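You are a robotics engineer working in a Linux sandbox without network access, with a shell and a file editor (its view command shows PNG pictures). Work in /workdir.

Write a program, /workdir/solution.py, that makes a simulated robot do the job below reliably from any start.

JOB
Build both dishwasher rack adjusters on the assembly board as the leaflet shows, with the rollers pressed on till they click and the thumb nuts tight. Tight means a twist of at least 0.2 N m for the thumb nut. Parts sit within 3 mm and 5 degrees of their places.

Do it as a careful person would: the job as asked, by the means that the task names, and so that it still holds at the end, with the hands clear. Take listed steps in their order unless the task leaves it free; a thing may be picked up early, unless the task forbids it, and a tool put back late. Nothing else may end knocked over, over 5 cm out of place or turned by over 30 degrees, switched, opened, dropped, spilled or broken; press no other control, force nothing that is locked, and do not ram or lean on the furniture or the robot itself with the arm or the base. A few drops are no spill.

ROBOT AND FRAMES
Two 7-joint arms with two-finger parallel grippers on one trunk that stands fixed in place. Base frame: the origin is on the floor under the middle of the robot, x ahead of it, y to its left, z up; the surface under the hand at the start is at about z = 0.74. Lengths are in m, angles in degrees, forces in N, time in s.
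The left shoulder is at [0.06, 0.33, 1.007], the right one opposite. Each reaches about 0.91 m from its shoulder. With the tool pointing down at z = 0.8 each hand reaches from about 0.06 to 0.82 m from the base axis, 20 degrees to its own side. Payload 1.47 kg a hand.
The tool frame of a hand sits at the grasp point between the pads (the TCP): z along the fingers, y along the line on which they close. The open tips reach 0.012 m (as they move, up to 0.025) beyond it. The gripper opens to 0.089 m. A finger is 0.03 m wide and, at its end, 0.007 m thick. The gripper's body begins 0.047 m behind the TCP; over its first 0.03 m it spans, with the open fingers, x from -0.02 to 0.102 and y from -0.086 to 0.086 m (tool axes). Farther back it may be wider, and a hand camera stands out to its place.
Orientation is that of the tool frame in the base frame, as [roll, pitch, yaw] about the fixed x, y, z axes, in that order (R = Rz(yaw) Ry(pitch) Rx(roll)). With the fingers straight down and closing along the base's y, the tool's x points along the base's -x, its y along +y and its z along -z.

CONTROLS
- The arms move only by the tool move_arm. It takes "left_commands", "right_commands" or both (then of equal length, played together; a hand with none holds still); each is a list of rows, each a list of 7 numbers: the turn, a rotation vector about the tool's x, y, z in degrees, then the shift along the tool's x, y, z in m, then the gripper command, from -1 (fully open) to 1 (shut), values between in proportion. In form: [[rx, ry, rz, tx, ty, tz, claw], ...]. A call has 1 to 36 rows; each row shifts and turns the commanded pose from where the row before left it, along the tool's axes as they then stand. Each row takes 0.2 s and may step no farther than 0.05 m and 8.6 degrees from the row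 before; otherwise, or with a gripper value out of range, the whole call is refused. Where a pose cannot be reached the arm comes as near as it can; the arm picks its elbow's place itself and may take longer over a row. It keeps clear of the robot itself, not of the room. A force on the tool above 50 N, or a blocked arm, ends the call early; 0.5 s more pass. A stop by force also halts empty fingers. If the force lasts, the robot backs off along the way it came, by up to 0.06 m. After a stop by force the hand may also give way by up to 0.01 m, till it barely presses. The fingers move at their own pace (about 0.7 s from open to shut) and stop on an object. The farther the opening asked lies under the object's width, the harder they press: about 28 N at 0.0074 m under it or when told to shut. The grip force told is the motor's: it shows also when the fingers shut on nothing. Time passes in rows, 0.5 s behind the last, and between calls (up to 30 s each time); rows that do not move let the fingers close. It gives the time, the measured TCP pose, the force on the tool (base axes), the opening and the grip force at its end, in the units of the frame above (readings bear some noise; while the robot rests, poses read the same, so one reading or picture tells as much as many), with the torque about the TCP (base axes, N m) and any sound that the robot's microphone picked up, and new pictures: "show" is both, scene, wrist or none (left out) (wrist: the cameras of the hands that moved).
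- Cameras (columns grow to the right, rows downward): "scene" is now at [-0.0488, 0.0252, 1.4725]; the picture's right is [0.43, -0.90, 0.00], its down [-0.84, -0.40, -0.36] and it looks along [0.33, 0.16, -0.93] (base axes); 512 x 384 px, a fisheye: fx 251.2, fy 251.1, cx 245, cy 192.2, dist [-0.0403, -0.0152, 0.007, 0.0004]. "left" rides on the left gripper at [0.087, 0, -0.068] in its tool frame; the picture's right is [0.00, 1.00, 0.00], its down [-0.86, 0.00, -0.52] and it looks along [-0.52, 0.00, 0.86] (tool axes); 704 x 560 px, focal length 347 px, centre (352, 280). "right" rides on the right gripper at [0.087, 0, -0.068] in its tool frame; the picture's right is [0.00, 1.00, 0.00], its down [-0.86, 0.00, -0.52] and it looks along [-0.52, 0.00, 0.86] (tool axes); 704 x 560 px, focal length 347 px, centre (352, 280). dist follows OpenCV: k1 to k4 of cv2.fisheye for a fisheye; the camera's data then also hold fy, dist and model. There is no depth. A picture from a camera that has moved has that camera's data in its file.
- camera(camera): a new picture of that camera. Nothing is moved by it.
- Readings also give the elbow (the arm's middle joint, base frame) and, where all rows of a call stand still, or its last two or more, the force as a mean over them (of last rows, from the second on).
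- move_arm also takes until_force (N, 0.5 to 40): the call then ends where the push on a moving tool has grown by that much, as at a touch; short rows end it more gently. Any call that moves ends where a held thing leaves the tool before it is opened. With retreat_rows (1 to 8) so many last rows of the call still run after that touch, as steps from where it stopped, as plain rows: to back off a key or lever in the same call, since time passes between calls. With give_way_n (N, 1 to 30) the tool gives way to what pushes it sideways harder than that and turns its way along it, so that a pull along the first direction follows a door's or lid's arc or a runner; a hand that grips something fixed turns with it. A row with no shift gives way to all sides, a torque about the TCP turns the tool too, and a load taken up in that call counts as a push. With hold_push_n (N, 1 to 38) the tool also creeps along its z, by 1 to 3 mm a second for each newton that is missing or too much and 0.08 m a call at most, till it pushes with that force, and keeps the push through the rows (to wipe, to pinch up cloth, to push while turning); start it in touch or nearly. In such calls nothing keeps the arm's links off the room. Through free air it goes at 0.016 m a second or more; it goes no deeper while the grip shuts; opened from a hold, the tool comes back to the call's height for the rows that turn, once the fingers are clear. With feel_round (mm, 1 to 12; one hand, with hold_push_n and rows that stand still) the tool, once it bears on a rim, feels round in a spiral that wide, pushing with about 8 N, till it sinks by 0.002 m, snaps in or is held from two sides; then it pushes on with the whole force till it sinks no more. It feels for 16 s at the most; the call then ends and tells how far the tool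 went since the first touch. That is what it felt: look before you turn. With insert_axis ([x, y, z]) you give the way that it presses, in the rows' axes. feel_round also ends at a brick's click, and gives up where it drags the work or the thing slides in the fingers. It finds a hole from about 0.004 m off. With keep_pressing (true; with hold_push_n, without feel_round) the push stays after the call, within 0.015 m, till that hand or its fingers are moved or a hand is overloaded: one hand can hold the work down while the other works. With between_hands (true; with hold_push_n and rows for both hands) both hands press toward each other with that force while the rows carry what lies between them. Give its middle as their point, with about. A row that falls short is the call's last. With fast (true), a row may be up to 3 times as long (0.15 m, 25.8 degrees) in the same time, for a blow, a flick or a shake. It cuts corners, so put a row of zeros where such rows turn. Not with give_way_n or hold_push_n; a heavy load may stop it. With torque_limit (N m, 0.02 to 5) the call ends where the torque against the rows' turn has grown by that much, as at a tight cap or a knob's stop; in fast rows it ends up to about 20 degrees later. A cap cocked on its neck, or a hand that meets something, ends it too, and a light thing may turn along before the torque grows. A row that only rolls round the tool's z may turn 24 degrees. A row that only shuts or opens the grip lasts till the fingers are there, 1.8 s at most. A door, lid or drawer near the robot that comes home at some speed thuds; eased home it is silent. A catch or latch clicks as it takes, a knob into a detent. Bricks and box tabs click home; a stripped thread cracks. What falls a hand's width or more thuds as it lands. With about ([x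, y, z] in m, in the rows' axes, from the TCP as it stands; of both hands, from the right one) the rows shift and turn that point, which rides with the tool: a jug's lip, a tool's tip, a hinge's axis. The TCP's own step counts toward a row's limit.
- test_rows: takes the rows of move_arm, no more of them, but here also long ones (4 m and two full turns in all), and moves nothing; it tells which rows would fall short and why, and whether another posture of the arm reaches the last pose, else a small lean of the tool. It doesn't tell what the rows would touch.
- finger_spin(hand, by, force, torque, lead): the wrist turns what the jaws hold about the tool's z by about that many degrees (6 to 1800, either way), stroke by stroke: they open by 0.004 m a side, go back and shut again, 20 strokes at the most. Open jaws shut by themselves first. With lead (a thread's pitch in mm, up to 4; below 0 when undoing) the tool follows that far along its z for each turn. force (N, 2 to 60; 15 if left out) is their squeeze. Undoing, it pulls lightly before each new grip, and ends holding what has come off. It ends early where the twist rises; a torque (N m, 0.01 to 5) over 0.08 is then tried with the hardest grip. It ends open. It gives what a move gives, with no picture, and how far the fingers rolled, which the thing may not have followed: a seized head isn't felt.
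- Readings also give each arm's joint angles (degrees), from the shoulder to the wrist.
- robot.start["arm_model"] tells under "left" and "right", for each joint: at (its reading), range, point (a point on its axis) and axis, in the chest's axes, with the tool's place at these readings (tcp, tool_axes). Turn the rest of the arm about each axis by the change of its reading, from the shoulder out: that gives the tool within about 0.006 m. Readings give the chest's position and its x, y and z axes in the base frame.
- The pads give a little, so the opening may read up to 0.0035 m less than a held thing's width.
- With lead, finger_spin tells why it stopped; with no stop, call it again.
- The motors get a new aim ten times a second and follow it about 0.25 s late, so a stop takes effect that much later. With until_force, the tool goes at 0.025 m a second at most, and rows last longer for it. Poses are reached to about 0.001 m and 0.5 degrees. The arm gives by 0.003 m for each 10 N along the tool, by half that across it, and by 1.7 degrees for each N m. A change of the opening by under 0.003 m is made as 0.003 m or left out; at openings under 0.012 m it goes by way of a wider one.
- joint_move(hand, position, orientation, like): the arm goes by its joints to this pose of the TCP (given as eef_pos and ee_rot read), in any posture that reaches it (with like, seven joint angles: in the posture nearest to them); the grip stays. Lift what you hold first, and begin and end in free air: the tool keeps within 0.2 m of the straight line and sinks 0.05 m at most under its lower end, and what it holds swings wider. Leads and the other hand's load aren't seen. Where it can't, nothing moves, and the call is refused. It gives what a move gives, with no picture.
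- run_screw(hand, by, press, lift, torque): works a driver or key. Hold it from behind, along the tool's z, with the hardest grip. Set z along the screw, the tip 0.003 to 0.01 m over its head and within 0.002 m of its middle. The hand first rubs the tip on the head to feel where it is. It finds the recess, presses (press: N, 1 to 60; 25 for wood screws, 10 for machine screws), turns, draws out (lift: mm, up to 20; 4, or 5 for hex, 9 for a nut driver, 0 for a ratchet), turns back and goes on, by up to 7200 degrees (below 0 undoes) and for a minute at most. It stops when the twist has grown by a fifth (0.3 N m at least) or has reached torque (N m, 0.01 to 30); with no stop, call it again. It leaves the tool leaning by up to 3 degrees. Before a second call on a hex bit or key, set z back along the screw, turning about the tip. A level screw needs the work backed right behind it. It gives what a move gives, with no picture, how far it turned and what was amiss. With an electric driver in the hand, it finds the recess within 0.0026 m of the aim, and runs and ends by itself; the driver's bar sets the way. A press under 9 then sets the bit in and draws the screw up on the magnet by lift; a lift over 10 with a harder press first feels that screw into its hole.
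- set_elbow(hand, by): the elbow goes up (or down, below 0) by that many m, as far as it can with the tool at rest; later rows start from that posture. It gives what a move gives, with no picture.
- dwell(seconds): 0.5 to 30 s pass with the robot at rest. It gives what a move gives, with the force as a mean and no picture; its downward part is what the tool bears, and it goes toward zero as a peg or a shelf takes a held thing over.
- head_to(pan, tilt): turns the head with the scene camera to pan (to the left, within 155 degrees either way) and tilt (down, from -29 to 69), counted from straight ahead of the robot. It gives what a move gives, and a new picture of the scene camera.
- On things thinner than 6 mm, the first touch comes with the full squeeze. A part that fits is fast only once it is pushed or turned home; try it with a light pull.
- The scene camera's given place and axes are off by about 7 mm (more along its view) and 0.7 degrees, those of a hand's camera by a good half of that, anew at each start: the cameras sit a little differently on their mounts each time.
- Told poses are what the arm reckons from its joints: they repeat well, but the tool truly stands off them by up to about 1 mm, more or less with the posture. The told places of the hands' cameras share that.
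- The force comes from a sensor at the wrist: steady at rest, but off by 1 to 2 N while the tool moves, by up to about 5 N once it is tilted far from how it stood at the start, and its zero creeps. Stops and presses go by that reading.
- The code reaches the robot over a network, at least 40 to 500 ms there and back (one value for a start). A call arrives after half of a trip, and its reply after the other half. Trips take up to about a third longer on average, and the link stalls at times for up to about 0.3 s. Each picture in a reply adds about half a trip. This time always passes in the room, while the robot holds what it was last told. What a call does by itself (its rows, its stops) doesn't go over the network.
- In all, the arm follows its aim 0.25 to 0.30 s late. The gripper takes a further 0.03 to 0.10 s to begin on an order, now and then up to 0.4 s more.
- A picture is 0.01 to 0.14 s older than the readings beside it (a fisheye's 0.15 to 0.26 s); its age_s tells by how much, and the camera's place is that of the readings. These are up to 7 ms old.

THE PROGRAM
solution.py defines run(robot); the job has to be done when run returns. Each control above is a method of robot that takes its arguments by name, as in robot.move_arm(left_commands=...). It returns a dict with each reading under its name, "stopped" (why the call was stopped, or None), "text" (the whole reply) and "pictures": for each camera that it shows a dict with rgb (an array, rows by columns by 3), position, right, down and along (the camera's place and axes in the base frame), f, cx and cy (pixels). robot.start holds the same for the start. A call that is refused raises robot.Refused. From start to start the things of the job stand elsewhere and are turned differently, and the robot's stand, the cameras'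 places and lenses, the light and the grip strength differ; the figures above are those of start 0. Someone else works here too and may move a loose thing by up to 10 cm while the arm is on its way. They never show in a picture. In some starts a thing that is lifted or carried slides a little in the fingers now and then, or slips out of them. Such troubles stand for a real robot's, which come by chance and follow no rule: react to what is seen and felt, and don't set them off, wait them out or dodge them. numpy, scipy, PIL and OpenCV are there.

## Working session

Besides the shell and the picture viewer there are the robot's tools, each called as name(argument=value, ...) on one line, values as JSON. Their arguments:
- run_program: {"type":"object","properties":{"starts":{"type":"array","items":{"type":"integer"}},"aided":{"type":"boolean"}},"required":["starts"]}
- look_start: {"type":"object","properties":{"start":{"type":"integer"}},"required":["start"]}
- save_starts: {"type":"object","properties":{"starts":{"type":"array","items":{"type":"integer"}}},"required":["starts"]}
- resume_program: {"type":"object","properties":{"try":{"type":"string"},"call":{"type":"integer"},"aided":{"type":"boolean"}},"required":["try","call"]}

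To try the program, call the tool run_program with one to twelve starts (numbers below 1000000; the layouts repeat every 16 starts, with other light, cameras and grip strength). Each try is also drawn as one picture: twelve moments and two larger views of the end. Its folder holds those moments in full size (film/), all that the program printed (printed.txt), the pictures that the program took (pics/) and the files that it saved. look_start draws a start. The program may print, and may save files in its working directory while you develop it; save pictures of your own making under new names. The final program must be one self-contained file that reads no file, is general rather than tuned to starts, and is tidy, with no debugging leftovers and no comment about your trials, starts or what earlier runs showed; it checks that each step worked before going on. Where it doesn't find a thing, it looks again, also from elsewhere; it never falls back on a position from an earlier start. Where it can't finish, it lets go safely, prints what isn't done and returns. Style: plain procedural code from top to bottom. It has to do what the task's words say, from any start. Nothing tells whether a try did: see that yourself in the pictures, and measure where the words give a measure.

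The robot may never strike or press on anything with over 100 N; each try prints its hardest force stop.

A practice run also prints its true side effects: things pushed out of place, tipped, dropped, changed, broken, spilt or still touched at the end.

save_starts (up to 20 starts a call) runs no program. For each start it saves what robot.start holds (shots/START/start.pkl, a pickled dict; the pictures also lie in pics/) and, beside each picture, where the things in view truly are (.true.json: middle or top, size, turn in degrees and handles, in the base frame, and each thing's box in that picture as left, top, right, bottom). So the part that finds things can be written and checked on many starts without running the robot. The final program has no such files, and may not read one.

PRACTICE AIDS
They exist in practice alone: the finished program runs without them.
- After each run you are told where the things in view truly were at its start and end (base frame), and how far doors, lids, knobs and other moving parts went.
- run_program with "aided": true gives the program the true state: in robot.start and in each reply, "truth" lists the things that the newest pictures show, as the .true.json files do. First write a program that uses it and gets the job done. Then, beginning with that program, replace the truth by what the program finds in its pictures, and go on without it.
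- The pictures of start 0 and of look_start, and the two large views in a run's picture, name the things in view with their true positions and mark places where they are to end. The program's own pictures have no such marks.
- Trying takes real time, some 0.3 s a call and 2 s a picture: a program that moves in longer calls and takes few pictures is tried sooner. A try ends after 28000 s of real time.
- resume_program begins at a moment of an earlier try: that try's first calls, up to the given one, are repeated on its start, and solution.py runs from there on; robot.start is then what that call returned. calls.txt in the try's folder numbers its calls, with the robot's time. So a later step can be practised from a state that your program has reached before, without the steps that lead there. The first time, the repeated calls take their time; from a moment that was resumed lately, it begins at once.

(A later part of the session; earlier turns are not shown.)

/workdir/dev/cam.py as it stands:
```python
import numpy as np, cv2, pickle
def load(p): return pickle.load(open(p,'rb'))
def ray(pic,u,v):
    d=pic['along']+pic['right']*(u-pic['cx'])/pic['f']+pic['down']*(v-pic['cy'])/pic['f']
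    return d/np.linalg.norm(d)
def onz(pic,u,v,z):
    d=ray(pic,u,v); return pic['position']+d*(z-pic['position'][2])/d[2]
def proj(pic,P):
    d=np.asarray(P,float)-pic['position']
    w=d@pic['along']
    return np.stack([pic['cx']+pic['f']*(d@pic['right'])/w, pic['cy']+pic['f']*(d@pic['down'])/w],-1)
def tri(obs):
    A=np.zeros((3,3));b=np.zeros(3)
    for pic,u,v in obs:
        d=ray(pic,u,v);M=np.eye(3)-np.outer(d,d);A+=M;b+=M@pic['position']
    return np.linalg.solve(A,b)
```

run_program(starts=[0], aided=true)

```text
start 0: the program ran to its end; ended at 112 s after 119 calls; force stops 0; side effects: none; picture: runs/004_start0/film.png
truly, at the start (base frame, m): assembly board middle [0.692, 0.014, 0.755], turned -90.0 degrees; adjuster carrier middle [0.736, 0.324, 0.762], turned -90.0 degrees; toothed slider middle [0.696, 0.4, 0.751], turned -90.0 degrees; ratchet pawl middle [0.72, 0.243, 0.751], turned -90.0 degrees; button spring middle [0.666, 0.24, 0.749], turned -90.0 degrees; adjuster button middle [0.618, 0.24, 0.752], turned -90.0 degrees; adjuster cover middle [0.582, 0.336, 0.752], turned -90.0 degrees; adjuster carrier middle [0.736, -0.296, 0.762], turned -90.0 degrees; toothed slider middle [0.696, -0.22, 0.751], turned -90.0 degrees; ratchet pawl middle [0.72, -0.376, 0.751], turned -90.0 degrees; button spring middle [0.666, -0.38, 0.749], turned -90.0 degrees; adjuster button middle [0.618, -0.38, 0.752], turned -90.0 degrees; adjuster cover middle [0.582, -0.284, 0.752], turned -90.0 degrees; rail roller middle [0.616, 0.404, 0.752], turned -90.0 degrees; thumb nut middle [0.571, 0.234, 0.756], turned -90.0 degrees; rail roller middle [0.537, 0.422, 0.752], turned -111.0 degrees
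truly, at the end (base frame, m): assembly board middle [0.692, 0.014, 0.755], turned -90.0 degrees; adjuster carrier middle [0.736, 0.324, 0.762], turned -90.0 degrees; toothed slider middle [0.696, 0.4, 0.751], turned -90.0 degrees; ratchet pawl middle [0.72, 0.243, 0.751], turned -90.0 degrees; button spring middle [0.666, 0.24, 0.749], turned -90.0 degrees; adjuster cover middle [0.582, 0.336, 0.752], turned -90.0 degrees; adjuster carrier middle [0.736, -0.296, 0.762], turned -90.0 degrees; toothed slider middle [0.696, -0.22, 0.751], turned -90.0 degrees; ratchet pawl middle [0.72, -0.376, 0.751], turned -90.0 degrees; button spring middle [0.666, -0.38, 0.749], turned -90.0 degrees; adjuster button middle [0.618, -0.38, 0.752], turned -90.0 degrees; adjuster cover middle [0.582, -0.284, 0.752], turned -90.0 degrees; rail roller middle [0.616, 0.404, 0.752], turned -90.0 degrees; rail roller middle [0.537, 0.422, 0.752], turned -111.0 degrees; rail roller middle [0.616, -0.216, 0.752], turned -90.0 degrees; thumb nut middle [0.571, -0.386, 0.756], turned -90.0 degrees
ce: [-0.1, 0.1, -0.4]
right_mean force: [-0.19, 0.16, -0.35]
right_moment: [-0.01, -0.01, 0.0]
right_grip_width: 0.0887
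right_grasp_force: 0.2
right_joint angles: [6.2, 65.2, 47.6, 45.3, -42.6, 81.8, -141.5]
right_elbow: [0.335, -0.261, 1.0979]
chest position: [-0.0003, -0.0001, 1.007]
chest axes: [[1.0, 0.0, 0.0], [0.0, 1.0, 0.0], [0.0, 0.0, 1.0]]
head pan, tilt: [25.4, 68.8]
right go [ 0.55 -0.3   0.95] err [0.7 0.4 0.9] [-0.3 -0.1 -0.1] None [-69.4, 23.6, 81.7, 112.6, -25.9, 66.1, -157.2]
left go [0.7  0.07 0.84] err [ 0.1 -0.4 -0.6] [-0.  -0.1 -0. ] None [175.3, -69.3, -116.1, 54.2, -58.0, 82.6, -137.5]
left go [0.7  0.07 0.92] err [  0.    1.1 -24.9] [-0.1 -0.1  0.1] None [175.5, -75.4, -92.8, 47.4, -77.3, 97.7, -136.5]
left go [0.7  0.07 0.86] err [-0.6  0.5  0.6] [-0.19 -0.    0.23] None [156.7, -74.7, -95.4, 83.6, -91.7, 76.5, -118.0]
left go [0.7  0.07 0.86] err [-0.5  0.6  0.5] [-0.54 -1.14  2.6 ] None [171.5, -83.4, -83.0, 54.8, -89.1, 98.4, -175.6]
left go [0.7  0.07 0.86] err [-0.8 -0.1  0.1] [-0.79 -1.02 47.6 ] None [171.8, -83.3, -83.1, 54.6, -89.2, 98.4, -175.6]
left go [0.7  0.07 0.86] err [-0.8 -0.1  0.1] [-1.21 -0.7  92.6 ] None [171.8, -83.3, -83.1, 54.6, -89.2, 98.4, -175.6]
left go [0.7  0.07 0.86] err [-0.8 -0.1  0.1] [ -1.59  -0.22 136.6 ] None [171.8, -83.3, -83.1, 54.6, -89.2, 98.4, -175.6]
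left go [0.7  0.07 0.86] err [-0.8 -0.1  0.1] [-0.79 -1.02 47.6 ] None [171.8, -83.3, -83.1, 54.6, -89.2, 98.4, -175.6]
left go [0.7  0.07 0.86] err [0.4 1.3 0.3] [-0.1  0.1  0.4] None [173.6, -82.4, -84.6, 50.9, -87.4, 98.9, -134.5]
time_s: 109.9
left_eef_pos: [0.7, 0.0702, 0.8594]
left_ee_rot: [179.9, 0.1, -179.8]
left_ft_force: [-0.5, 0.1, -0.1]
left_mean force: [-0.52, 0.04, 0.01]
left_moment: [-0.02, -0.09, -0.01]
left_grip_width: 0.0887
left_grasp_force: 0.1
left_joint angles: [173.7, -82.5, -84.7, 51.1, -87.5, 98.8, -134.4]
left_elbow: [0.3541, 0.31, 1.0501]
right_eef_pos: [0.5505, -0.2995, 0.9511]
right_ee_rot: [-179.8, 0.1, 179.9]
right_ft_force: [-0.2, 0.1, -0.1]
right_mean force: [-0.16, 0.08, -0.12]
right_moment: [-0.03, -0.03, 0.0]
right_grip_width: 0.0887
right_grasp_force: 0.1
right_joint angles: [-69.5, 23.5, 81.9, 112.6, -25.9, 66.1, -157.2]
right_elbow: [0.152, -0.4279, 1.273]
chest position: [-0.0003, -0.0001, 1.007]
chest axes: [[1.0, 0.0, 0.0], [0.0, 1.0, 0.0], [0.0, 0.0, 1.0]]
head pan, tilt: [25.4, 68.8]
left go [0.55 0.35 0.95] err [-0.4 -0.6 -0.3] [ 0.1 -0.2  0.1] None [114.2, -84.4, -65.9, 107.7, -76.8, 110.9, -134.4]
```

```bash
cd /workdir; cut -c1-190 runs/004_start0/printed.txt
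```

```text
left go [0.5  0.35 1.  ] err [0.3 0.5 0.7] [-0.1  0.1  0. ] None [59.2, -12.9, -57.3, 118.4, -11.5, 69.2, -173.3]
right go [ 0.7  -0.06  0.86] err [ 0.2 -0.5  0.5] [ 0.   0.1 -0.2] None [0.7, 64.8, 53.6, 50.1, -47.3, 82.0, -140.5]
arrive 3.8 [0.7002, -0.0605, 0.8605] [-180.0, -0.1, 179.8] [0.0, -0.4, 0.5] 0.0887 0.0 None
dwell 4.9 [0.7006, -0.0599, 0.8601] [-180.0, 0.0, 179.9] [-0.1, 0.0, -0.1] 0.0887 0.1 None
dwell 5.9 [0.7006, -0.0599, 0.86] [-180.0, 0.0, 179.9] [0.0, 0.1, -0.3] 0.0887 0.2 None
dwell 7.0 [0.7006, -0.0599, 0.8601] [-180.0, 0.0, 179.9] [-0.1, 0.1, -0.2] 0.0887 0.2 None
zero (0.34) 7.8 [0.7006, -0.0599, 0.86] [-180.0, 0.0, 179.9] [-0.1, 0.0, -0.1] 0.0887 0.1 None
zero3 (0.48) 8.9 [0.7005, -0.0599, 0.8601] [-180.0, 0.0, 179.9] [-0.1, 0.1, -0.2] 0.0887 0.0 None
x 0.0002 (0.34) 9.7 [0.7005, -0.0599, 0.86] [-180.0, 0.0, 179.9] [-0.2, 0.0, -0.2] 0.0887 0.0 None
x 0.0002 (0.41) 10.5 [0.7006, -0.0599, 0.86] [-180.0, 0.0, 179.9] [-0.1, 0.1, -0.1] 0.0887 0.1 None
x 0.0002 (0.40) 11.2 [0.7002, -0.0603, 0.8601] [-180.0, 0.1, -180.0] [-0.2, 0.1, -0.3] 0.0887 0.1 None
x 0.0005 (0.65) 12.0 [0.7001, -0.0603, 0.8598] [-180.0, 0.0, -180.0] [-0.2, 0.3, -0.2] 0.0887 0.1 None
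x 0.001 (0.36) 12.8 [0.6984, -0.0596, 0.86] [-180.0, 0.0, -180.0] [0.0, 0.2, -0.2] 0.0887 0.0 None
x -0.0002 (0.34) 13.6 [0.6985, -0.0596, 0.8599] [-180.0, 0.0, 179.9] [-0.1, 0.2, -0.2] 0.0887 0.1 None
x -0.0002 (0.42) 14.3 [0.6985, -0.0596, 0.8599] [-180.0, 0.0, 179.9] [0.0, 0.0, -0.1] 0.0887 0.1 None
x -0.0005 (0.41) 15.1 [0.6991, -0.0605, 0.8598] [-180.0, 0.0, -180.0] [-0.1, 0.0, -0.3] 0.0887 0.0 None
x -0.001 (0.36) 15.9 [0.7001, -0.0603, 0.8597] [-180.0, 0.0, 179.9] [-0.1, 0.1, -0.2] 0.0887 0.1 None
x -0.002 (2.25) 16.6 [0.7024, -0.0604, 0.8601] [-180.0, 0.0, -180.0] [-0.1, 0.1, -0.3] 0.0887 0.1 None
x 0.01 (0.89) 17.6 [0.692, -0.0595, 0.8598] [-180.0, 0.1, -180.0] [0.0, -0.1, -0.1] 0.0887 0.2 None
x -0.01 (0.60) 18.4 [0.7023, -0.0601, 0.8603] [179.9, 0.0, -180.0] [-0.2, 0.1, 0.0] 0.0887 0.0 None
y 0.0002 (0.53) 19.2 [0.7022, -0.0602, 0.8598] [-180.0, 0.0, -180.0] [-0.2, -0.1, -0.2] 0.0887 0.1 None
y 0.0002 (0.47) 20.0 [0.7022, -0.0602, 0.8599] [-180.0, 0.0, -180.0] [-0.2, 0.0, -0.3] 0.0887 0.0 None
y 0.0005 (0.38) 20.8 [0.7017, -0.0593, 0.8596] [-180.0, 0.0, -180.0] [-0.2, -0.1, -0.2] 0.0887 0.0 None
y 0.001 (0.41) 21.5 [0.7025, -0.0576, 0.8597] [-180.0, 0.1, -180.0] [-0.2, -0.1, -0.3] 0.0887 0.0 None
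y -0.0002 (0.37) 22.3 [0.7024, -0.0578, 0.8596] [-180.0, 0.0, -180.0] [-0.1, 0.0, -0.2] 0.0887 0.1 None
y -0.0005 (0.80) 23.1 [0.7027, -0.0588, 0.8597] [-180.0, 0.0, 179.9] [-0.2, 0.1, -0.1] 0.0887 0.1 None
y -0.001 (0.36) 23.9 [0.7018, -0.0595, 0.8596] [-180.0, 0.0, 179.9] [-0.2, 0.1, -0.1] 0.0887 0.0 None
y 0.01 (0.41) 24.6 [0.7022, -0.0508, 0.8602] [-180.0, 0.0, 179.9] [-0.1, -0.2, -0.2] 0.0887 0.0 None
y -0.01 (0.43) 25.5 [0.7022, -0.0598, 0.8599] [-180.0, 0.0, -180.0] [0.0, 0.0, 0.0] 0.0887 0.0 None
z 0.005 (0.46) 26.3 [0.7022, -0.06, 0.855] [-180.0, 0.0, 179.9] [-0.2, 0.0, -0.1] 0.0887 0.0 None
z 0.005 (0.42) 27.1 [0.7024, -0.0603, 0.8497] [-180.0, 0.1, 179.9] [-0.2, 0.2, 0.0] 0.0887 0.1 None
z 0.005 (0.43) 27.8 [0.7027, -0.0602, 0.8443] [-180.0, 0.0, 179.9] [-0.2, 0.2, 0.0] 0.0887 0.0 None
z 0.005 (0.73) 28.6 [0.7021, -0.0597, 0.8396] [-180.0, 0.0, 179.9] [-0.3, 0.2, -0.1] 0.0887 0.1 None
z -0.02 (0.37) 29.4 [0.7018, -0.0602, 0.8593] [-180.0, 0.0, -180.0] [-0.1, 0.3, -0.4] 0.0887 0.0 None
y 0.04 (0.71) 30.7 [0.7014, -0.0101, 0.8601] [-179.9, 0.1, -180.0] [-0.2, -0.1, -0.3] 0.0887 0.0 None
dwell 31.8 [0.7013, -0.0099, 0.8599] [-180.0, 0.1, -180.0] [-0.1, 0.1, -0.2] 0.0887 0.0 None
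y -0.04 (0.86) 33.7 [0.7011, -0.0884, 0.8589] [-179.9, -0.1, 180.0] [-0.2, 0.1, -0.2] 0.0887 0.0 None
dwell 34.7 [0.7012, -0.0885, 0.8591] [-179.9, -0.1, 180.0] [-0.2, 0.1, -0.2] 0.0887 0.0 None
y 0.04 (0.59) 35.9 [0.7019, -0.0113, 0.8606] [-180.0, 0.1, 179.7] [0.6, -1.0, 0.2] 0.0887 0.1 None
dwell 36.9 [0.7005, -0.0082, 0.8597] [-180.0, 0.1, 180.0] [-0.2, 0.0, -0.3] 0.0887 0.1 None
y -0.04 (0.81) 38.2 [0.701, -0.0894, 0.8601] [-179.9, 0.1, 179.9] [0.1, -0.4, -0.3] 0.0887 0.1 None
dwell 39.3 [0.7006, -0.0881, 0.8593] [-179.9, -0.1, -180.0] [0.0, -0.1, -0.2] 0.0887 0.1 None
claw -0.5 (1.16) 41.2 [0.7013, -0.0901, 0.8604] [-179.9, -0.1, -180.0] [-0.2, 0.0, -0.3] 0.0667 0.1 None
dwell 42.3 [0.7011, -0.0899, 0.8604] [-179.9, -0.1, -180.0] [-0.1, -0.1, -0.4] 0.0667 0.0 None
claw 0 (0.55) 43.5 [0.7012, -0.0899, 0.8604] [-179.9, -0.1, -180.0] [-0.1, 0.0, -0.3] 0.0447 0.1 None
dwell 44.6 [0.7011, -0.0899, 0.8604] [-179.9, -0.1, -180.0] [-0.1, 0.0, -0.4] 0.0447 0.1 None
claw 0.25 (0.42) 45.6 [0.7011, -0.0898, 0.8604] [-179.9, -0.1, -180.0] [-0.1, 0.1, -0.4] 0.0328 0.0 None
dwell 46.7 [0.7011, -0.0898, 0.8604] [-179.9, -0.1, -180.0] [-0.1, 0.0, -0.5] 0.0328 0.0 None
claw 0.5 (0.62) 47.8 [0.7011, -0.0898, 0.8604] [-179.9, -0.1, -180.0] [-0.1, 0.0, -0.3] 0.022 0.0 None
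dwell 48.8 [0.7011, -0.0898, 0.8604] [-179.9, -0.1, -180.0] [-0.1, 0.0, -0.3] 0.022 0.0 None
claw 0.7 (0.44) 49.9 [0.7012, -0.0898, 0.8604] [-179.9, -0.1, -180.0] [-0.1, 0.0, -0.3] 0.0128 0.1 None
dwell 51.0 [0.7012, -0.0898, 0.8604] [-179.9, -0.1, -180.0] [-0.2, 0.0, -0.4] 0.0128 0.2 None
claw 0.85 (0.48) 52.0 [0.7011, -0.0898, 0.8604] [-179.9, -0.1, -180.0] [-0.2, 0.0, -0.3] 0.0061 0.1 None
dwell 53.1 [0.7011, -0.0898, 0.8604] [-179.9, -0.1, -180.0] [-0.2, 0.0, -0.4] 0.0061 0.1 None
claw 1 (0.44) 54.1 [0.7011, -0.0898, 0.8604] [-179.9, -0.1, -180.0] [-0.2, 0.0, -0.4] 0.0 22.6 None
dwell 55.2 [0.7011, -0.0898, 0.8604] [-179.9, -0.1, -180.0] [-0.1, 0.0, -0.4] 0.0 22.7 None
open (0.58) 56.7 [0.7011, -0.0898, 0.8603] [-179.9, -0.1, -180.0] [-0.1, 0.1, -0.4] 0.0887 0.0 None
right go [ 0.7  -0.04  0.84] err [ 0.2 -0.3 -1. ] [ 0.2 -0.1  0.1] None [4.9, 66.3, 48.4, 47.8, -44.0, 79.4, -140.9]
right go [ 0.7  -0.04  0.92] err [0.5 0.  1. ] [0.2 0.  0.1] None [13.5, 66.4, 46.5, 28.2, -41.6, 93.1, -146.5]
right go [ 0.7  -0.04  0.86] err [-0.8  0.3  0.5] [-0.19  0.3  -0.27] None [-6.1, 51.1, 48.2, 80.4, -57.6, 54.0, -123.1]
right go [ 0.7  -0.04  0.86] err [ 0.1  0.5 -0.3] [ 0.   -0.28  0.3 ] None [7.4, 63.8, 43.2, 46.0, -38.7, 80.4, -97.9]
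right go [ 0.7  -0.04  0.86] err [ 0.7 -0.8  0.5] [-0.2 -0.1 -0.4] None [9.9, 62.4, 36.4, 45.4, -32.6, 79.5, -54.3]
right go [ 0.7  -0.04  0.86] err [-0.5  1.   0.5] [-0.14  0.14  0.2 ] None [11.0, 61.9, 33.6, 45.2, -29.8, 79.3, -10.6]
right go [ 0.7  -0.04  0.86] err [ 0.2  0.4 -0.1] [ 0.3 -0.2 -0.2] None [12.9, 59.9, 26.7, 47.1, -23.3, 76.8, 31.8]
right go [ 0.7  -0.04  0.86] err [ 0.9 -0.4  0.1] [ 0.  -0.   0.2] None [9.9, 62.5, 36.3, 45.2, -32.3, 79.6, -55.0]
right go [ 0.7  -0.04  0.86] err [ 0.1  0.2 -0.3] [ 0.1 -0.1  0. ] None [6.2, 65.2, 47.6, 45.4, -42.6, 81.8, -141.7]
time_s: 84.5
left_eef_pos: [0.5002, 0.35, 1.0005]
left_ee_rot: [-180.0, 0.0, 180.0]
left_ft_force: [0.0, 0.1, -0.3]
left_mean force: [-0.04, 0.14, -0.15]
left_moment: [-0.03, -0.01, -0.01]
left_grip_width: 0.0887
left_grasp_force: 0.0
left_joint angles: [59.0, -13.0, -57.0, 118.5, -11.7, 69.0, -173.1]
left_elbow: [0.0779, 0.3851, 1.2991]
right_eef_pos: [0.7001, -0.0398, 0.8597]
right_ee_rot: [179.9, 0.1, 179.8]
right_ft_force: [-0.1, 0.1, -0.4]
right_mean force: [-0.19, 0.16, -0.35]
right_moment: [-0.01, -0.01, 0.0]
right_grip_width: 0.0887
right_grasp_force: 0.2
right_joint angles: [6.2, 65.2, 47.6, 45.3, -42.6, 81.8, -141.5]
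right_elbow: [0.335, -0.261, 1.0979]
chest position: [-0.0003, -0.0001, 1.007]
chest axes: [[1.0, 0.0, 0.0], [0.0, 1.0, 0.0], [0.0, 0.0, 1.0]]
head pan, tilt: [25.4, 68.8]
right go [ 0.55 -0.3   0.95] err [0.7 0.4 0.9] [-0.3 -0.1 -0.1] None [-69.4, 23.6, 81.7, 112.6, -25.9, 66.1, -157.2]
left go [0.7  0.07 0.84] err [ 0.1 -0.4 -0.6] [-0.  -0.1 -0. ] None [175.3, -69.3, -116.1, 54.2, -58.0, 82.6, -137.5]
left go [0.7  0.07 0.92] err [  0.    1.1 -24.9] [-0.1 -0.1  0.1] None [175.5, -75.4, -92.8, 47.4, -77.3, 97.7, -136.5]
left go [0.7  0.07 0.86] err [-0.6  0.5  0.6] [-0.19 -0.    0.23] None [156.7, -74.7, -95.4, 83.6, -91.7, 76.5, -118.0]
left go [0.7  0.07 0.86] err [-0.5  0.6  0.5] [-0.54 -1.14  2.6 ] None [171.5, -83.4, -83.0, 54.8, -89.1, 98.4, -175.6]
left go [0.7  0.07 0.86] err [-0.8 -0.1  0.1] [-0.79 -1.02 47.6 ] None [171.8, -83.3, -83.1, 54.6, -89.2, 98.4, -175.6]
left go [0.7  0.07 0.86] err [-0.8 -0.1  0.1] [-1.21 -0.7  92.6 ] None [171.8, -83.3, -83.1, 54.6, -89.2, 98.4, -175.6]
left go [0.7  0.07 0.86] err [-0.8 -0.1  0.1] [ -1.59  -0.22 136.6 ] None [171.8, -83.3, -83.1, 54.6, -89.2, 98.4, -175.6]
left go [0.7  0.07 0.86] err [-0.8 -0.1  0.1] [-0.79 -1.02 47.6 ] None [171.8, -83.3, -83.1, 54.6, -89.2, 98.4, -175.6]
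left go [0.7  0.07 0.86] err [0.4 1.3 0.3] [-0.1  0.1  0.4] None [173.6, -82.4, -84.6, 50.9, -87.4, 98.9, -134.5]
time_s: 109.9
left_eef_pos: [0.7, 0.0702, 0.8594]
left_ee_rot: [179.9, 0.1, -179.8]
left_ft_force: [-0.5, 0.1, -0.1]
left_mean force: [-0.52, 0.04, 0.01]
left_moment: [-0.02, -0.09, -0.01]
left_grip_width: 0.0887
left_grasp_force: 0.1
left_joint angles: [173.7, -82.5, -84.7, 51.1, -87.5, 98.8, -134.4]
left_elbow: [0.3541, 0.31, 1.0501]
right_eef_pos: [0.5505, -0.2995, 0.9511]
right_ee_rot: [-179.8, 0.1, 179.9]
right_ft_force: [-0.2, 0.1, -0.1]
right_mean force: [-0.16, 0.08, -0.12]
right_moment: [-0.03, -0.03, 0.0]
right_grip_width: 0.0887
right_grasp_force: 0.1
right_joint angles: [-69.5, 23.5, 81.9, 112.6, -25.9, 66.1, -157.2]
right_elbow: [0.152, -0.4279, 1.273]
chest position: [-0.0003, -0.0001, 1.007]
chest axes: [[1.0, 0.0, 0.0], [0.0, 1.0, 0.0], [0.0, 0.0, 1.0]]
head pan, tilt: [25.4, 68.8]
left go [0.55 0.35 0.95] err [-0.4 -0.6 -0.3] [ 0.1 -0.2  0.1] None [114.2, -84.4, -65.9, 107.7, -76.8, 110.9, -134.4]
```

```bash
cd /workdir/dev; python3 -c "
import json,pickle
for s in range(16):
    T=[]
    for c in ('right','left','scene'):
        for t in json.load(open(f'../shots/{s}/pics/000_{c}.true.json'))['things']:
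            k=(t['name'],tuple(t['centre']),t['yaw'],t['tilt'])
            if k not in T: T.append(k)
    p=pickle.load(open(f'../shots/{s}/start.pkl','rb'))
    b=T[0][1]
    car=[t for t in T if 'carrier' in t[0]]
    print(s,b,T[0][2],'car',[(t[1][:2],t[2]) for t in car],'odd',[(t[0],t[1],t[2],t[3]) for t in T if abs(t[2]+90)>4 or t[3]], [round(p['pictures'][c]['f']) for c in ('left','right')])
    print('     ',p['left_joint angles'],p['right_joint angles'], p['left_eef_pos'],p['right_eef_pos'])
from cam import *
ims=[cv2.rotate(load(f'../runs/004_start0/claw{i}.pkl')['pic']['rgb'][:,:,::-1],cv2.ROTATE_180) for i in (1,3,4,6)]
cv2.imwrite('../pics/m.png',np.vstack([np.hstack(ims[:2]),np.hstack(ims[2:])]))
"
```

```text
0 (0.692, 0.014, 0.755) -90.0 car [((0.736, 0.324), -90.0), ((0.736, -0.296), -90.0)] odd [('rail roller', (0.537, 0.422, 0.752), -111.0, 0)] [347, 347]
      [64.2, -21.9, -36.2, 122.7, -13.2, 75.6, -146.6] [-79.1, 33.6, 101.3, 113.2, -34.0, 76.7, -146.8] [0.4235, 0.1869, 1.0361] [0.5185, -0.2761, 0.9939]
1 (0.727, -0.092, 0.755) -90.0 car [((0.771, 0.218), -90.0), ((0.771, -0.402), -90.0)] odd [] [347, 347]
      [37.3, -11.3, 1.8, 114.3, 0.3, 77.0, -141.0] [62.3, -40.9, -34.7, 124.6, -21.9, 90.9, -145.7] [0.3863, 0.0632, 1.0563] [0.3733, -0.2735, 1.0865]
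2 (0.692, 0.014, 0.755) -90.0 car [((0.736, 0.337), -89.0), ((0.736, -0.303), -91.0)] odd [] [347, 347]
      [31.3, -7.0, -2.2, 111.4, -0.3, 75.6, -150.8] [86.4, -39.4, -49.4, 121.4, -28.9, 87.1, -134.0] [0.4479, 0.1154, 1.0472] [0.4096, -0.215, 1.0589]
3 (0.692, 0.014, 0.755) -90.0 car [((0.736, 0.324), -90.0), ((0.736, -0.296), -90.0)] odd [('adjuster button', (0.626, -0.402, 0.752), -172.0, 0)] [347, 347]
      [41.0, -9.5, -13.6, 122.6, -2.4, 66.6, -151.5] [88.4, -36.5, -51.1, 120.2, -27.7, 85.3, -134.1] [0.4415, 0.1396, 0.9927] [0.4166, -0.2001, 1.0558]
4 (0.692, 0.014, 0.755) -90.0 car [((0.736, 0.324), -90.0), ((0.736, -0.296), -90.0)] odd [('button spring', (0.527, -0.404, 0.749), -68.0, 0)] [347, 347]
      [44.4, -8.7, -16.3, 121.6, -2.7, 66.8, -150.7] [85.2, -41.2, -49.5, 124.3, -30.1, 85.9, -133.8] [0.4433, 0.1337, 0.9936] [0.4062, -0.2222, 1.0457]
5 (0.727, -0.021, 0.755) -90.0 car [((0.771, 0.288), -90.0), ((0.771, -0.331), -90.0)] odd [] [347, 347]
      [-24.7, 8.1, -12.2, 102.6, 1.8, 69.6, 142.6] [86.5, -27.9, -74.8, 112.0, -27.6, 77.5, -159.9] [0.477, 0.6342, 0.9962] [0.5144, -0.3455, 1.018]
6 (0.692, 0.014, 0.755) -90.0 car [((0.74, 0.331), -89.0), ((0.736, -0.296), -90.0)] odd [] [347, 347]
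      [66.3, -13.9, -36.4, 118.5, -8.6, 73.0, -146.7] [86.7, -39.0, -50.6, 123.2, -29.2, 84.8, -133.8] [0.439, 0.1457, 1.0275] [0.4118, -0.2111, 1.045]
7 (0.692, 0.085, 0.755) -90.0 car [((0.742, 0.394), -90.0), ((0.741, -0.224), -88.0)] odd [('ratchet pawl', (0.822, -0.322, 0.751), -136.0, 0), ('button spring', (0.67, -0.325, 0.749), -28.0, 0)] [347, 347]
      [72.4, -25.5, -43.4, 125.8, -17.9, 74.0, -143.1] [66.6, -17.0, -38.1, 123.9, -11.2, 69.9, -146.4] [0.4213, 0.1915, 1.018] [0.4331, -0.1634, 1.0066]
8 (0.692, 0.085, 0.755) -90.0 car [((0.745, 0.404), -90.0), ((0.736, -0.225), -90.0)] odd [] [347, 347]
      [72.3, -25.7, -43.3, 126.0, -18.2, 74.3, -143.2] [53.8, -18.8, -15.8, 119.3, -5.1, 78.8, -140.2] [0.4201, 0.1928, 1.0173] [0.3766, -0.108, 1.0633]
9 (0.692, 0.014, 0.755) -90.0 car [((0.736, 0.324), -90.0), ((0.736, -0.296), -90.0)] odd [] [347, 347]
      [49.9, -10.6, -21.8, 120.9, -4.2, 69.0, -150.1] [112.5, -45.1, -85.6, 101.1, -45.2, 85.2, -146.5] [0.4409, 0.1404, 1.007] [0.5692, -0.3123, 0.9961]
10 (0.692, 0.156, 0.755) -90.0 car [((0.743, 0.47), -92.0), ((0.736, -0.154), -90.0)] odd [] [347, 347]
      [68.6, -37.4, -38.8, 123.5, -22.4, 87.3, -142.9] [-66.2, -17.6, 27.5, 116.7, 8.1, 79.0, 138.7] [0.3923, 0.2464, 1.0745] [0.392, -0.5545, 1.0647]
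11 (0.692, -0.057, 0.755) -90.0 car [((0.736, 0.253), -90.0), ((0.736, -0.366), -90.0)] odd [] [347, 347]
      [50.0, -16.3, -11.6, 114.6, -3.2, 81.4, -140.6] [88.9, -35.2, -68.9, 118.7, -33.4, 77.8, -148.1] [0.3796, 0.0952, 1.0807] [0.4884, -0.2953, 1.0013]
12 (0.692, 0.014, 0.755) -90.0 car [((0.741, 0.335), -90.0), ((0.736, -0.296), -90.0)] odd [] [347, 347]
      [64.5, -16.5, -34.5, 114.3, -9.4, 79.6, -147.2] [84.7, -41.9, -48.4, 123.4, -30.0, 87.7, -134.0] [0.434, 0.16, 1.066] [0.4037, -0.2265, 1.0551]
13 (0.692, 0.014, 0.755) -90.0 car [((0.736, 0.324), -90.0), ((0.736, -0.296), -90.0)] odd [('button spring', (0.803, -0.397, 0.749), -43.0, 0)] [347, 347]
      [32.0, -8.2, -3.6, 112.2, -0.5, 76.0, -151.4] [94.5, -29.2, -76.9, 110.1, -29.1, 78.8, -154.3] [0.4457, 0.1237, 1.0498] [0.521, -0.3086, 1.0212]
14 (0.692, -0.057, 0.755) -90.0 car [((0.736, 0.253), -90.0), ((0.736, -0.366), -90.0)] odd [('adjuster button', (0.624, -0.431, 0.752), -137.0, 0), ('rail roller', (0.527, 0.351, 0.752), 10.0, 0)] [347, 347]
      [48.5, -15.7, -10.3, 115.0, -2.8, 80.5, -140.9] [83.1, -43.5, -56.0, 121.5, -34.9, 87.1, -142.0] [0.3806, 0.0923, 1.0761] [0.4407, -0.29, 1.039]
15 (0.692, 0.085, 0.755) -90.0 car [((0.736, 0.395), -90.0), ((0.742, -0.231), -90.0)] odd [] [347, 347]
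      [50.5, -14.6, -23.9, 122.9, -6.3, 70.6, -150.6] [65.8, -14.7, -35.7, 116.4, -8.8, 75.8, -146.8] [0.4332, 0.1637, 1.0148] [0.4384, -0.1496, 1.0445]
```

View /workdir/pics/m.png

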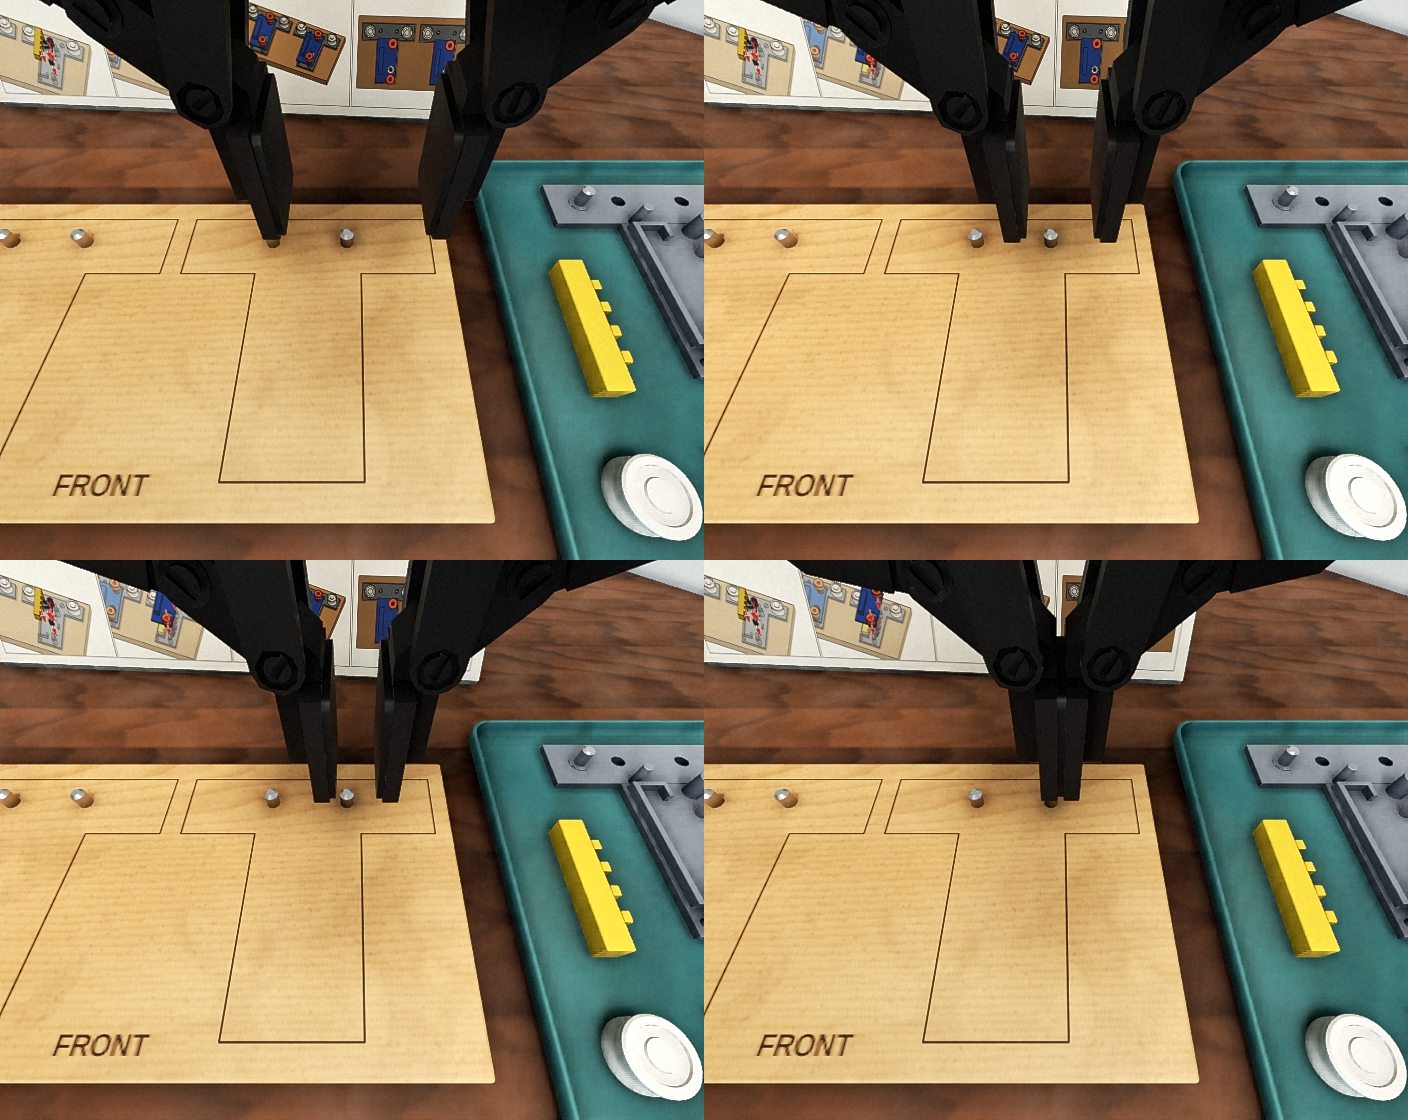

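```bash
cd /workdir/dev; cat > ba.py <<'EOF'
from cam import *
import glob, sys
from scipy.spatial.transform import Rotation as Rot
from scipy.optimize import least_squares
from scipy.sparse import lil_matrix
files=sorted(glob.glob('../runs/003_start0/view*.pkl'))+sorted(glob.glob('../runs/002_start0/tray*.pkl'))+[f'../runs/004_start0/cal{i:02d}.pkl' for i in range(9)]+['../runs/004_start0/claw0.pkl']
P=[load(f)['pic'] for f in files]
sift=cv2.SIFT_create(contrastThreshold=0.012)
K=[];D=[]
for p in P:
    g=cv2.cvtColor(p['rgb'],cv2.COLOR_RGB2GRAY)
    m=(cv2.erode((cv2.GaussianBlur(p['rgb'].max(2),(0,0),2)>45).astype(np.uint8),np.ones((9,9))))
    k,d=sift.detectAndCompute(g,m);K.append(np.array([x.pt for x in k]));D.append(d)
def rays(p,uv):
    d=p['along']+np.outer((uv[:,0]-p['cx'])/p['f'],p['right'])+np.outer((uv[:,1]-p['cy'])/p['f'],p['down'])
    return d/np.linalg.norm(d,axis=1)[:,None]
par={}
def find(a):
    while par.setdefault(a,a)!=a: a=par[a]
    return a
bf=cv2.BFMatcher()
for i in range(len(P)):
    for j in range(i+1,len(P)):
        m=[a for a,b in bf.knnMatch(D[i],D[j],k=2) if a.distance<0.7*b.distance]
        if len(m)<10: continue
        a=np.array([x.queryIdx for x in m]);b=np.array([x.trainIdx for x in m])
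        ra=rays(P[i],K[i][a]);rb=rays(P[j],K[j][b])
        A=P[i]['position']+ra*((0.75-P[i]['position'][2])/ra[:,2])[:,None]
        B=P[j]['position']+rb*((0.75-P[j]['position'][2])/rb[:,2])[:,None]
        ok=(np.linalg.norm(A-B,axis=1)<0.03)&(ra[:,2]<-.3)&(rb[:,2]<-.3)&(A[:,0]>0.45)&(A[:,0]<0.9)
        if ok.sum()<10: continue
        F,inl=cv2.findFundamentalMat(K[i][a[ok]],K[j][b[ok]],cv2.FM_RANSAC,0.7,0.999)
        if inl is None: continue
        for x,y in zip(a[ok][inl.ravel()>0],b[ok][inl.ravel()>0]): par[find((i,x))]=find((j,y))
tr={}
for k in list(par): tr.setdefault(find(k),[]).append(k)
tr=[t for t in tr.values() if len(t)>=3 and len({a for a,b in t})==len(t)]
X=[];obs=[]
for t in tr:
    x=tri([(P[i],*K[i][k]) for i,k in t])
    if not 0.72<x[2]<0.80: continue
    for i,k in t: obs.append((i,len(X),*K[i][k]))
    X.append(x)
X=np.array(X);obs=np.array(obs);ci=obs[:,0].astype(int);pi=obs[:,1].astype(int)
print(len(X),len(obs),np.bincount(ci))
Rc=np.array([Rot.from_matrix(np.stack([p['right'],p['down'],p['along']],1)).as_matrix() for p in P]);Cc=np.array([p['position'] for p in P])
n=len(P)
def cams(v):
    he=v[:6];dv=v[10:10+6*n].reshape(n,6)
    R=Rot.from_rotvec(dv[:,3:]).as_matrix()@Rc@Rot.from_rotvec(he[3:]).as_matrix()
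    C=Cc+Rc@he[:3]+dv[:,:3]
    return R,C
def res(v):
    R,C=cams(v);Xs=v[10+6*n:].reshape(-1,3)
    q=np.einsum('nji,nj->ni',R[ci],Xs[pi]-C[ci]);xy=q[:,:2]/q[:,2:]
    r2=(xy**2).sum(1,keepdims=True)
    uv=xy*(1+v[7]*r2)*(346.9+v[6])+[352+v[8],280+v[9]]
    dv=v[10:10+6*n].reshape(n,6)
    return np.r_[(uv-obs[:,2:]).ravel()/0.3,(dv/([0.0005]*3+[0.0012]*3)).ravel()]
v=np.r_[np.zeros(10+6*n),X.ravel()]
J=lil_matrix((2*len(obs)+6*n,len(v)),dtype=int)
for k in range(len(obs)):
    J[2*k:2*k+2,:10]=1;J[2*k:2*k+2,10+6*ci[k]:16+6*ci[k]]=1;J[2*k:2*k+2,10+6*n+3*pi[k]:13+6*n+3*pi[k]]=1
for k in range(6*n): J[2*len(obs)+k,10+k]=1
from scipy.optimize._numdiff import approx_derivative, group_columns
import scipy.sparse as sp, scipy.sparse.linalg as sl
J=J.tocsr();grp=group_columns(J)
for it in range(25):
    r=res(v);A=approx_derivative(res,v,method='2-point',abs_step=1e-7,sparsity=(J,grp))
    e=np.linalg.norm(r[:2*len(obs)].reshape(-1,2),axis=1);c=max(1.5,20*0.6**it)
    w=np.r_[np.repeat(1/(1+(e/c)**2),2),np.ones(6*n)]
    H=(A.T@sp.diags(w)@A).tocsc();H=H+sp.diags(H.diagonal()*1e-9+1e-3)
    v=v-sl.spsolve(H,A.T@(w*r))
print('median px',np.median(e)*.3)
print('he mm',v[:3]*1e3,'deg',np.degrees(v[3:6]),'df,k1,dcx,dcy',v[6:10])
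dv=v[10:10+6*n].reshape(n,6)
np.set_printoptions(precision=2,suppress=True)
print('dev std',dv[:,:3].std(0)*1e3,np.degrees(dv[:,3:].std(0)))
print(np.c_[dv[:,:3]*1e3,np.degrees(dv[:,3:])][-10:])
Xs=v[10+6*n:].reshape(-1,3);print(np.histogram(Xs[:,2],np.arange(0.735,0.772,0.001)))
R,C=cams(v)
out=[]
for i,p in enumerate(P):
    q=dict(p);q.update(position=C[i],right=R[i][:,0],down=R[i][:,1],along=R[i][:,2],f=346.9+v[6],cx=352+v[8],cy=280+v[9],name=files[i],n=int((ci==i).sum()));out.append(q)
pickle.dump(out,open('ba.pkl','wb'))
EOF
time python3 ba.py
```

```text
730 2935 [ 94  46  38  81  89   4  11  86  72  98  34 106 105  18  24  91   4  48
   0  72  70   0   8  88  27  80   5 111 111   0  20  96  61  85 112  45
 129 109  54  81  98  46  19  95 146 118]
median px 0.21794182036226967
he mm [0.8944388  1.91854289 2.65202486] deg [-0.17127579  0.03736313  0.09503548] df,k1,dcx,dcy [ 5.54294016e-03 -3.74382494e-04 -6.71256477e-01 -1.61660795e-01]
dev std [0.22 0.16 0.24] [0.02 0.02 0.03]
[[-0.14 -0.09  0.12  0.05 -0.    0.  ]
 [ 0.05  0.07  0.06 -0.01  0.03  0.  ]
 [ 0.06  0.   -0.04 -0.   -0.02  0.01]
 [-0.03  0.03 -0.08  0.   -0.01 -0.02]
 [ 0.08  0.12 -0.01 -0.02 -0.    0.01]
 [ 0.12 -0.1   0.22 -0.    0.02 -0.  ]
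 [-0.48  0.05 -0.13  0.03  0.01  0.01]
 [ 0.01 -0.06 -0.32 -0.03 -0.01  0.04]
 [-0.08  0.03 -0.08  0.    0.   -0.01]
 [-0.06  0.17 -0.02  0.02  0.    0.01]]
(array([  1,   2,   3,   7,  21,  45,  79,  28,  11,  15,   6,  10,   8,
        15,  15,  19,  13,  14,  10,   5,   8,   6,  12,  25,  17,  37,
       177,  17,  12,   3,   3,   4,   5,   2,   3,   3,   4]), array([0.73, 0.74, 0.74, 0.74, 0.74, 0.74, 0.74, 0.74, 0.74, 0.74, 0.74,
       0.75, 0.75, 0.75, 0.75, 0.75, 0.75, 0.75, 0.75, 0.75, 0.76, 0.76,
       0.76, 0.76, 0.76, 0.76, 0.76, 0.76, 0.76, 0.76, 0.77, 0.77, 0.77,
       0.77, 0.77, 0.77, 0.77, 0.77]))
real	1m5.607s
user	1m45.591s
sys	0m1.861s
```

```bash
cd /workdir/dev; cat > ortho.py <<'EOF'
from cam import *
B=load('ba.pkl')
def ortho(p,c,half,z,s=6,grid=10):
    """top view: up=+x, left=+y; labels in mm relative to c"""
    hx,hy=half
    xs=c[0]+(hx-np.arange(2*hx*s)/s)/1000;ys=c[1]+(hy-np.arange(2*hy*s)/s)/1000
    X,Y=np.meshgrid(xs,ys,indexing='ij')
    uv=proj(p,np.stack([X,Y,np.full_like(X,z)],-1)).astype(np.float32)
    im=cv2.remap(p['rgb'][:,:,::-1],uv[...,0],uv[...,1],cv2.INTER_CUBIC)
    return grid_(im,hx,hy,s,grid)
def grid_(im,hx,hy,s,grid):
    o=im.copy()
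    for x in range(-hx//grid*grid,hx+1,grid):
        cv2.line(o,(0,(hx-x)*s),(im.shape[1],(hx-x)*s),(255,255,255),1)
    for y in range(-hy//grid*grid,hy+1,grid):
        cv2.line(o,((hy-y)*s,0),((hy-y)*s,im.shape[0]),(255,255,255),1)
    im=cv2.addWeighted(im,.75,o,.25,0)
    for x in range(-hx//grid*grid,hx+1,grid): cv2.putText(im,str(x),(2,(hx-x)*s-2),0,0.4,(0,255,255),1)
    for y in range(-hy//grid*grid,hy+1,grid): cv2.putText(im,str(y),((hy-y)*s+2,12),0,0.4,(0,255,255),1)
    return im
def side(p,c,half,s=10,grid=5):
    """vertical plane through c facing the camera"""
    d=np.array(c)-p['position'];d[2]=0;d/=np.linalg.norm(d);l=np.array([-d[1],d[0],0])
    hz,hy=half
    Z,Y=np.meshgrid((hz-np.arange(2*hz*s)/s)/1000,(hy-np.arange(2*hy*s)/s)/1000,indexing='ij')
    uv=proj(p,np.array(c)+Y[...,None]*l+Z[...,None]*[0,0,1]).astype(np.float32)
    return grid_(cv2.remap(p['rgb'][:,:,::-1],uv[...,0],uv[...,1],cv2.INTER_CUBIC),hz,hy,s,grid)
EOF
python3 -c "
from ortho import *
cv2.imwrite('../pics/m.png',np.hstack([ortho(B[i],(0.736,-0.296),(80,80),0.749) for i in (32,0)]))
"
```

```text
(no output)
```

View /workdir/pics/m.png

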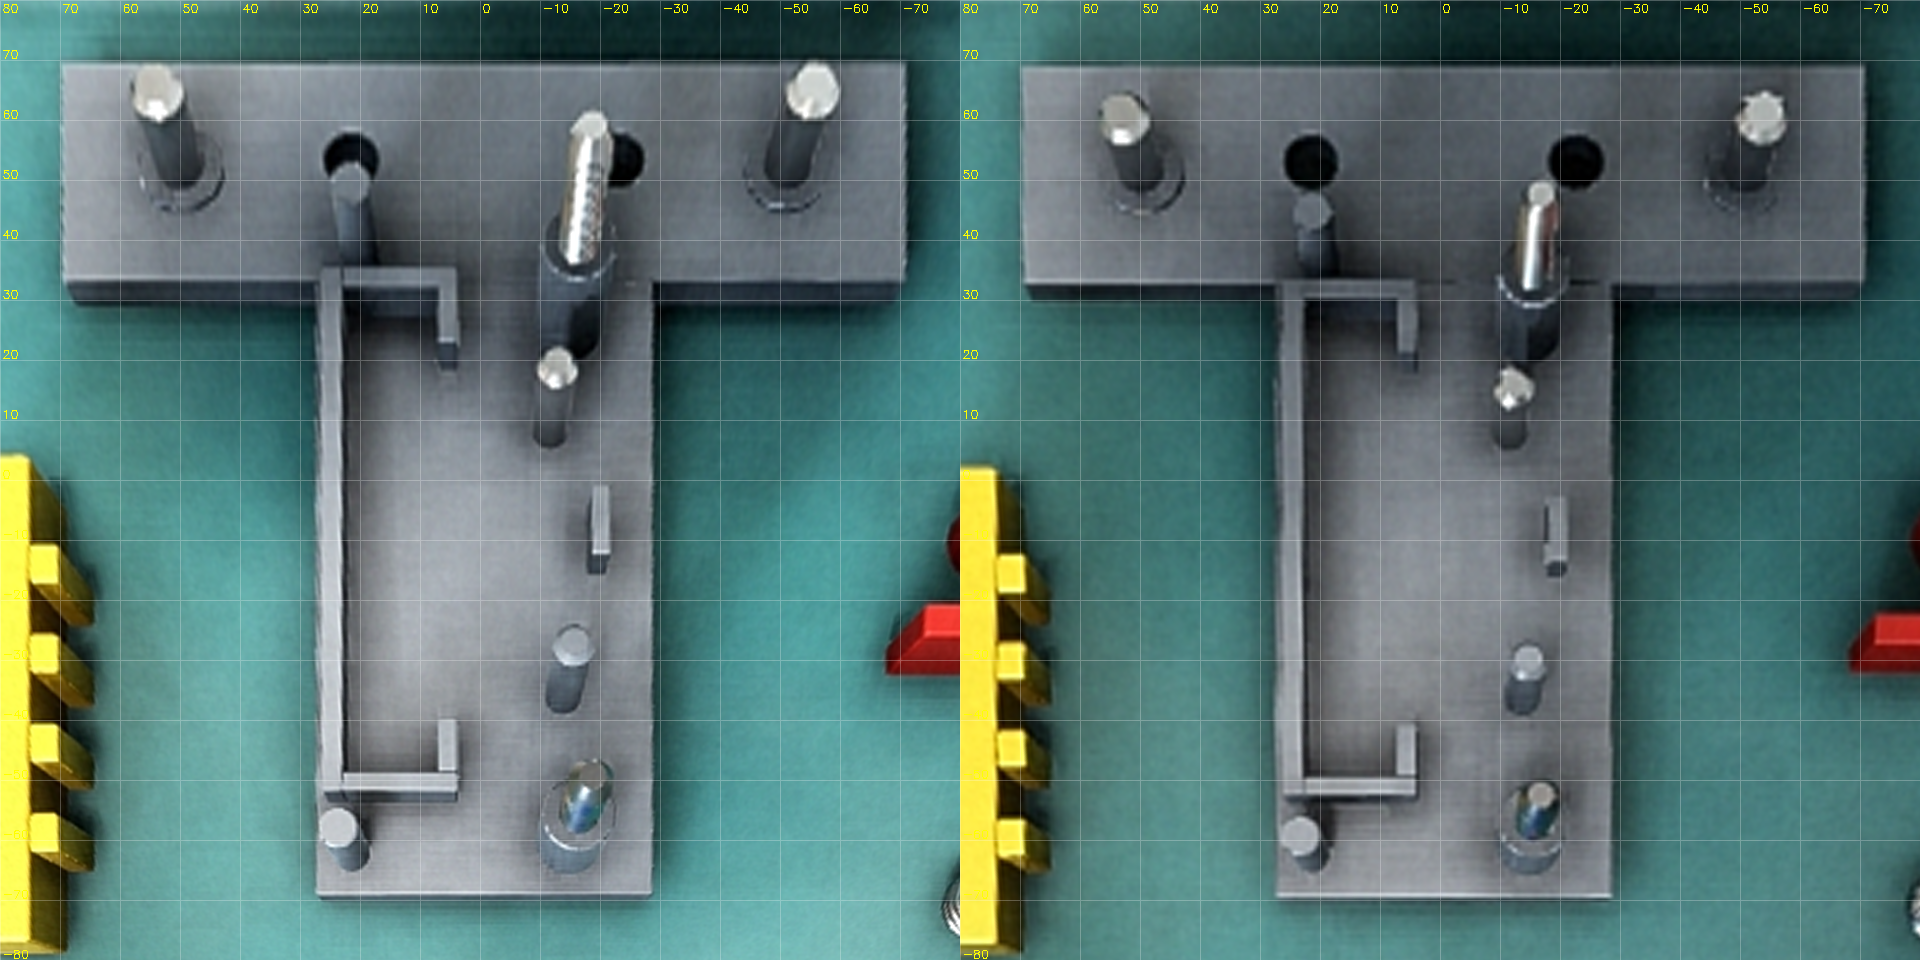

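```bash
cd /workdir/dev; python3 -c "
from ortho import *
c0=np.array([0.736,-0.296,0.765])
pts=[(51,50),(25.5,-14),(8.5,-11),(-36,-13.5),(-61,-14.5),(-62,22)]
r1=[side(B[2],c0+[x/1e3,y/1e3,0],(25,12),s=12) for x,y in pts]
r2=[side(B[5],c0+[x/1e3,y/1e3,0],(25,12),s=12) for x,y in pts]
cv2.imwrite('../pics/m.png',np.vstack([np.hstack(r1),np.hstack(r2)]))
r=[ortho(B[i],c,(20,20),z,s=10,grid=5) for i,c,z in [(34,(0.72,-0.376),0.759),(32,(0.72,-0.376),0.759),(34,(0.666,-0.38),0.756),(34,(0.618,-0.38),0.762),(33,(0.534,-0.352),0.769)]]
r2=[side(B[i],c,(20,20),s=10,grid=5) for i,c in [(2,(0.666,-0.38,0.745)),(10,(0.618,-0.38,0.745)),(13,(0.571,-0.386,0.745)),(11,(0.616,-0.216,0.745)),(14,(0.7,-0.38,0.745))]]
cv2.imwrite('../pics/m1.png',np.vstack([np.hstack(r),np.hstack(r2)]))
cv2.imwrite('../pics/m2.png',np.hstack([ortho(B[35],(0.696,-0.22),(60,20),0.759,s=8,grid=5),ortho(B[33],(0.582,-0.284),(60,35),0.748,s=8,grid=5),ortho(B[33],(0.582,-0.284),(60,35),0.761,s=8,grid=5),ortho(B[35],(0.616,-0.216),(60,20),0.761,s=8,grid=5)]))
"
```

```text
(no output)
```

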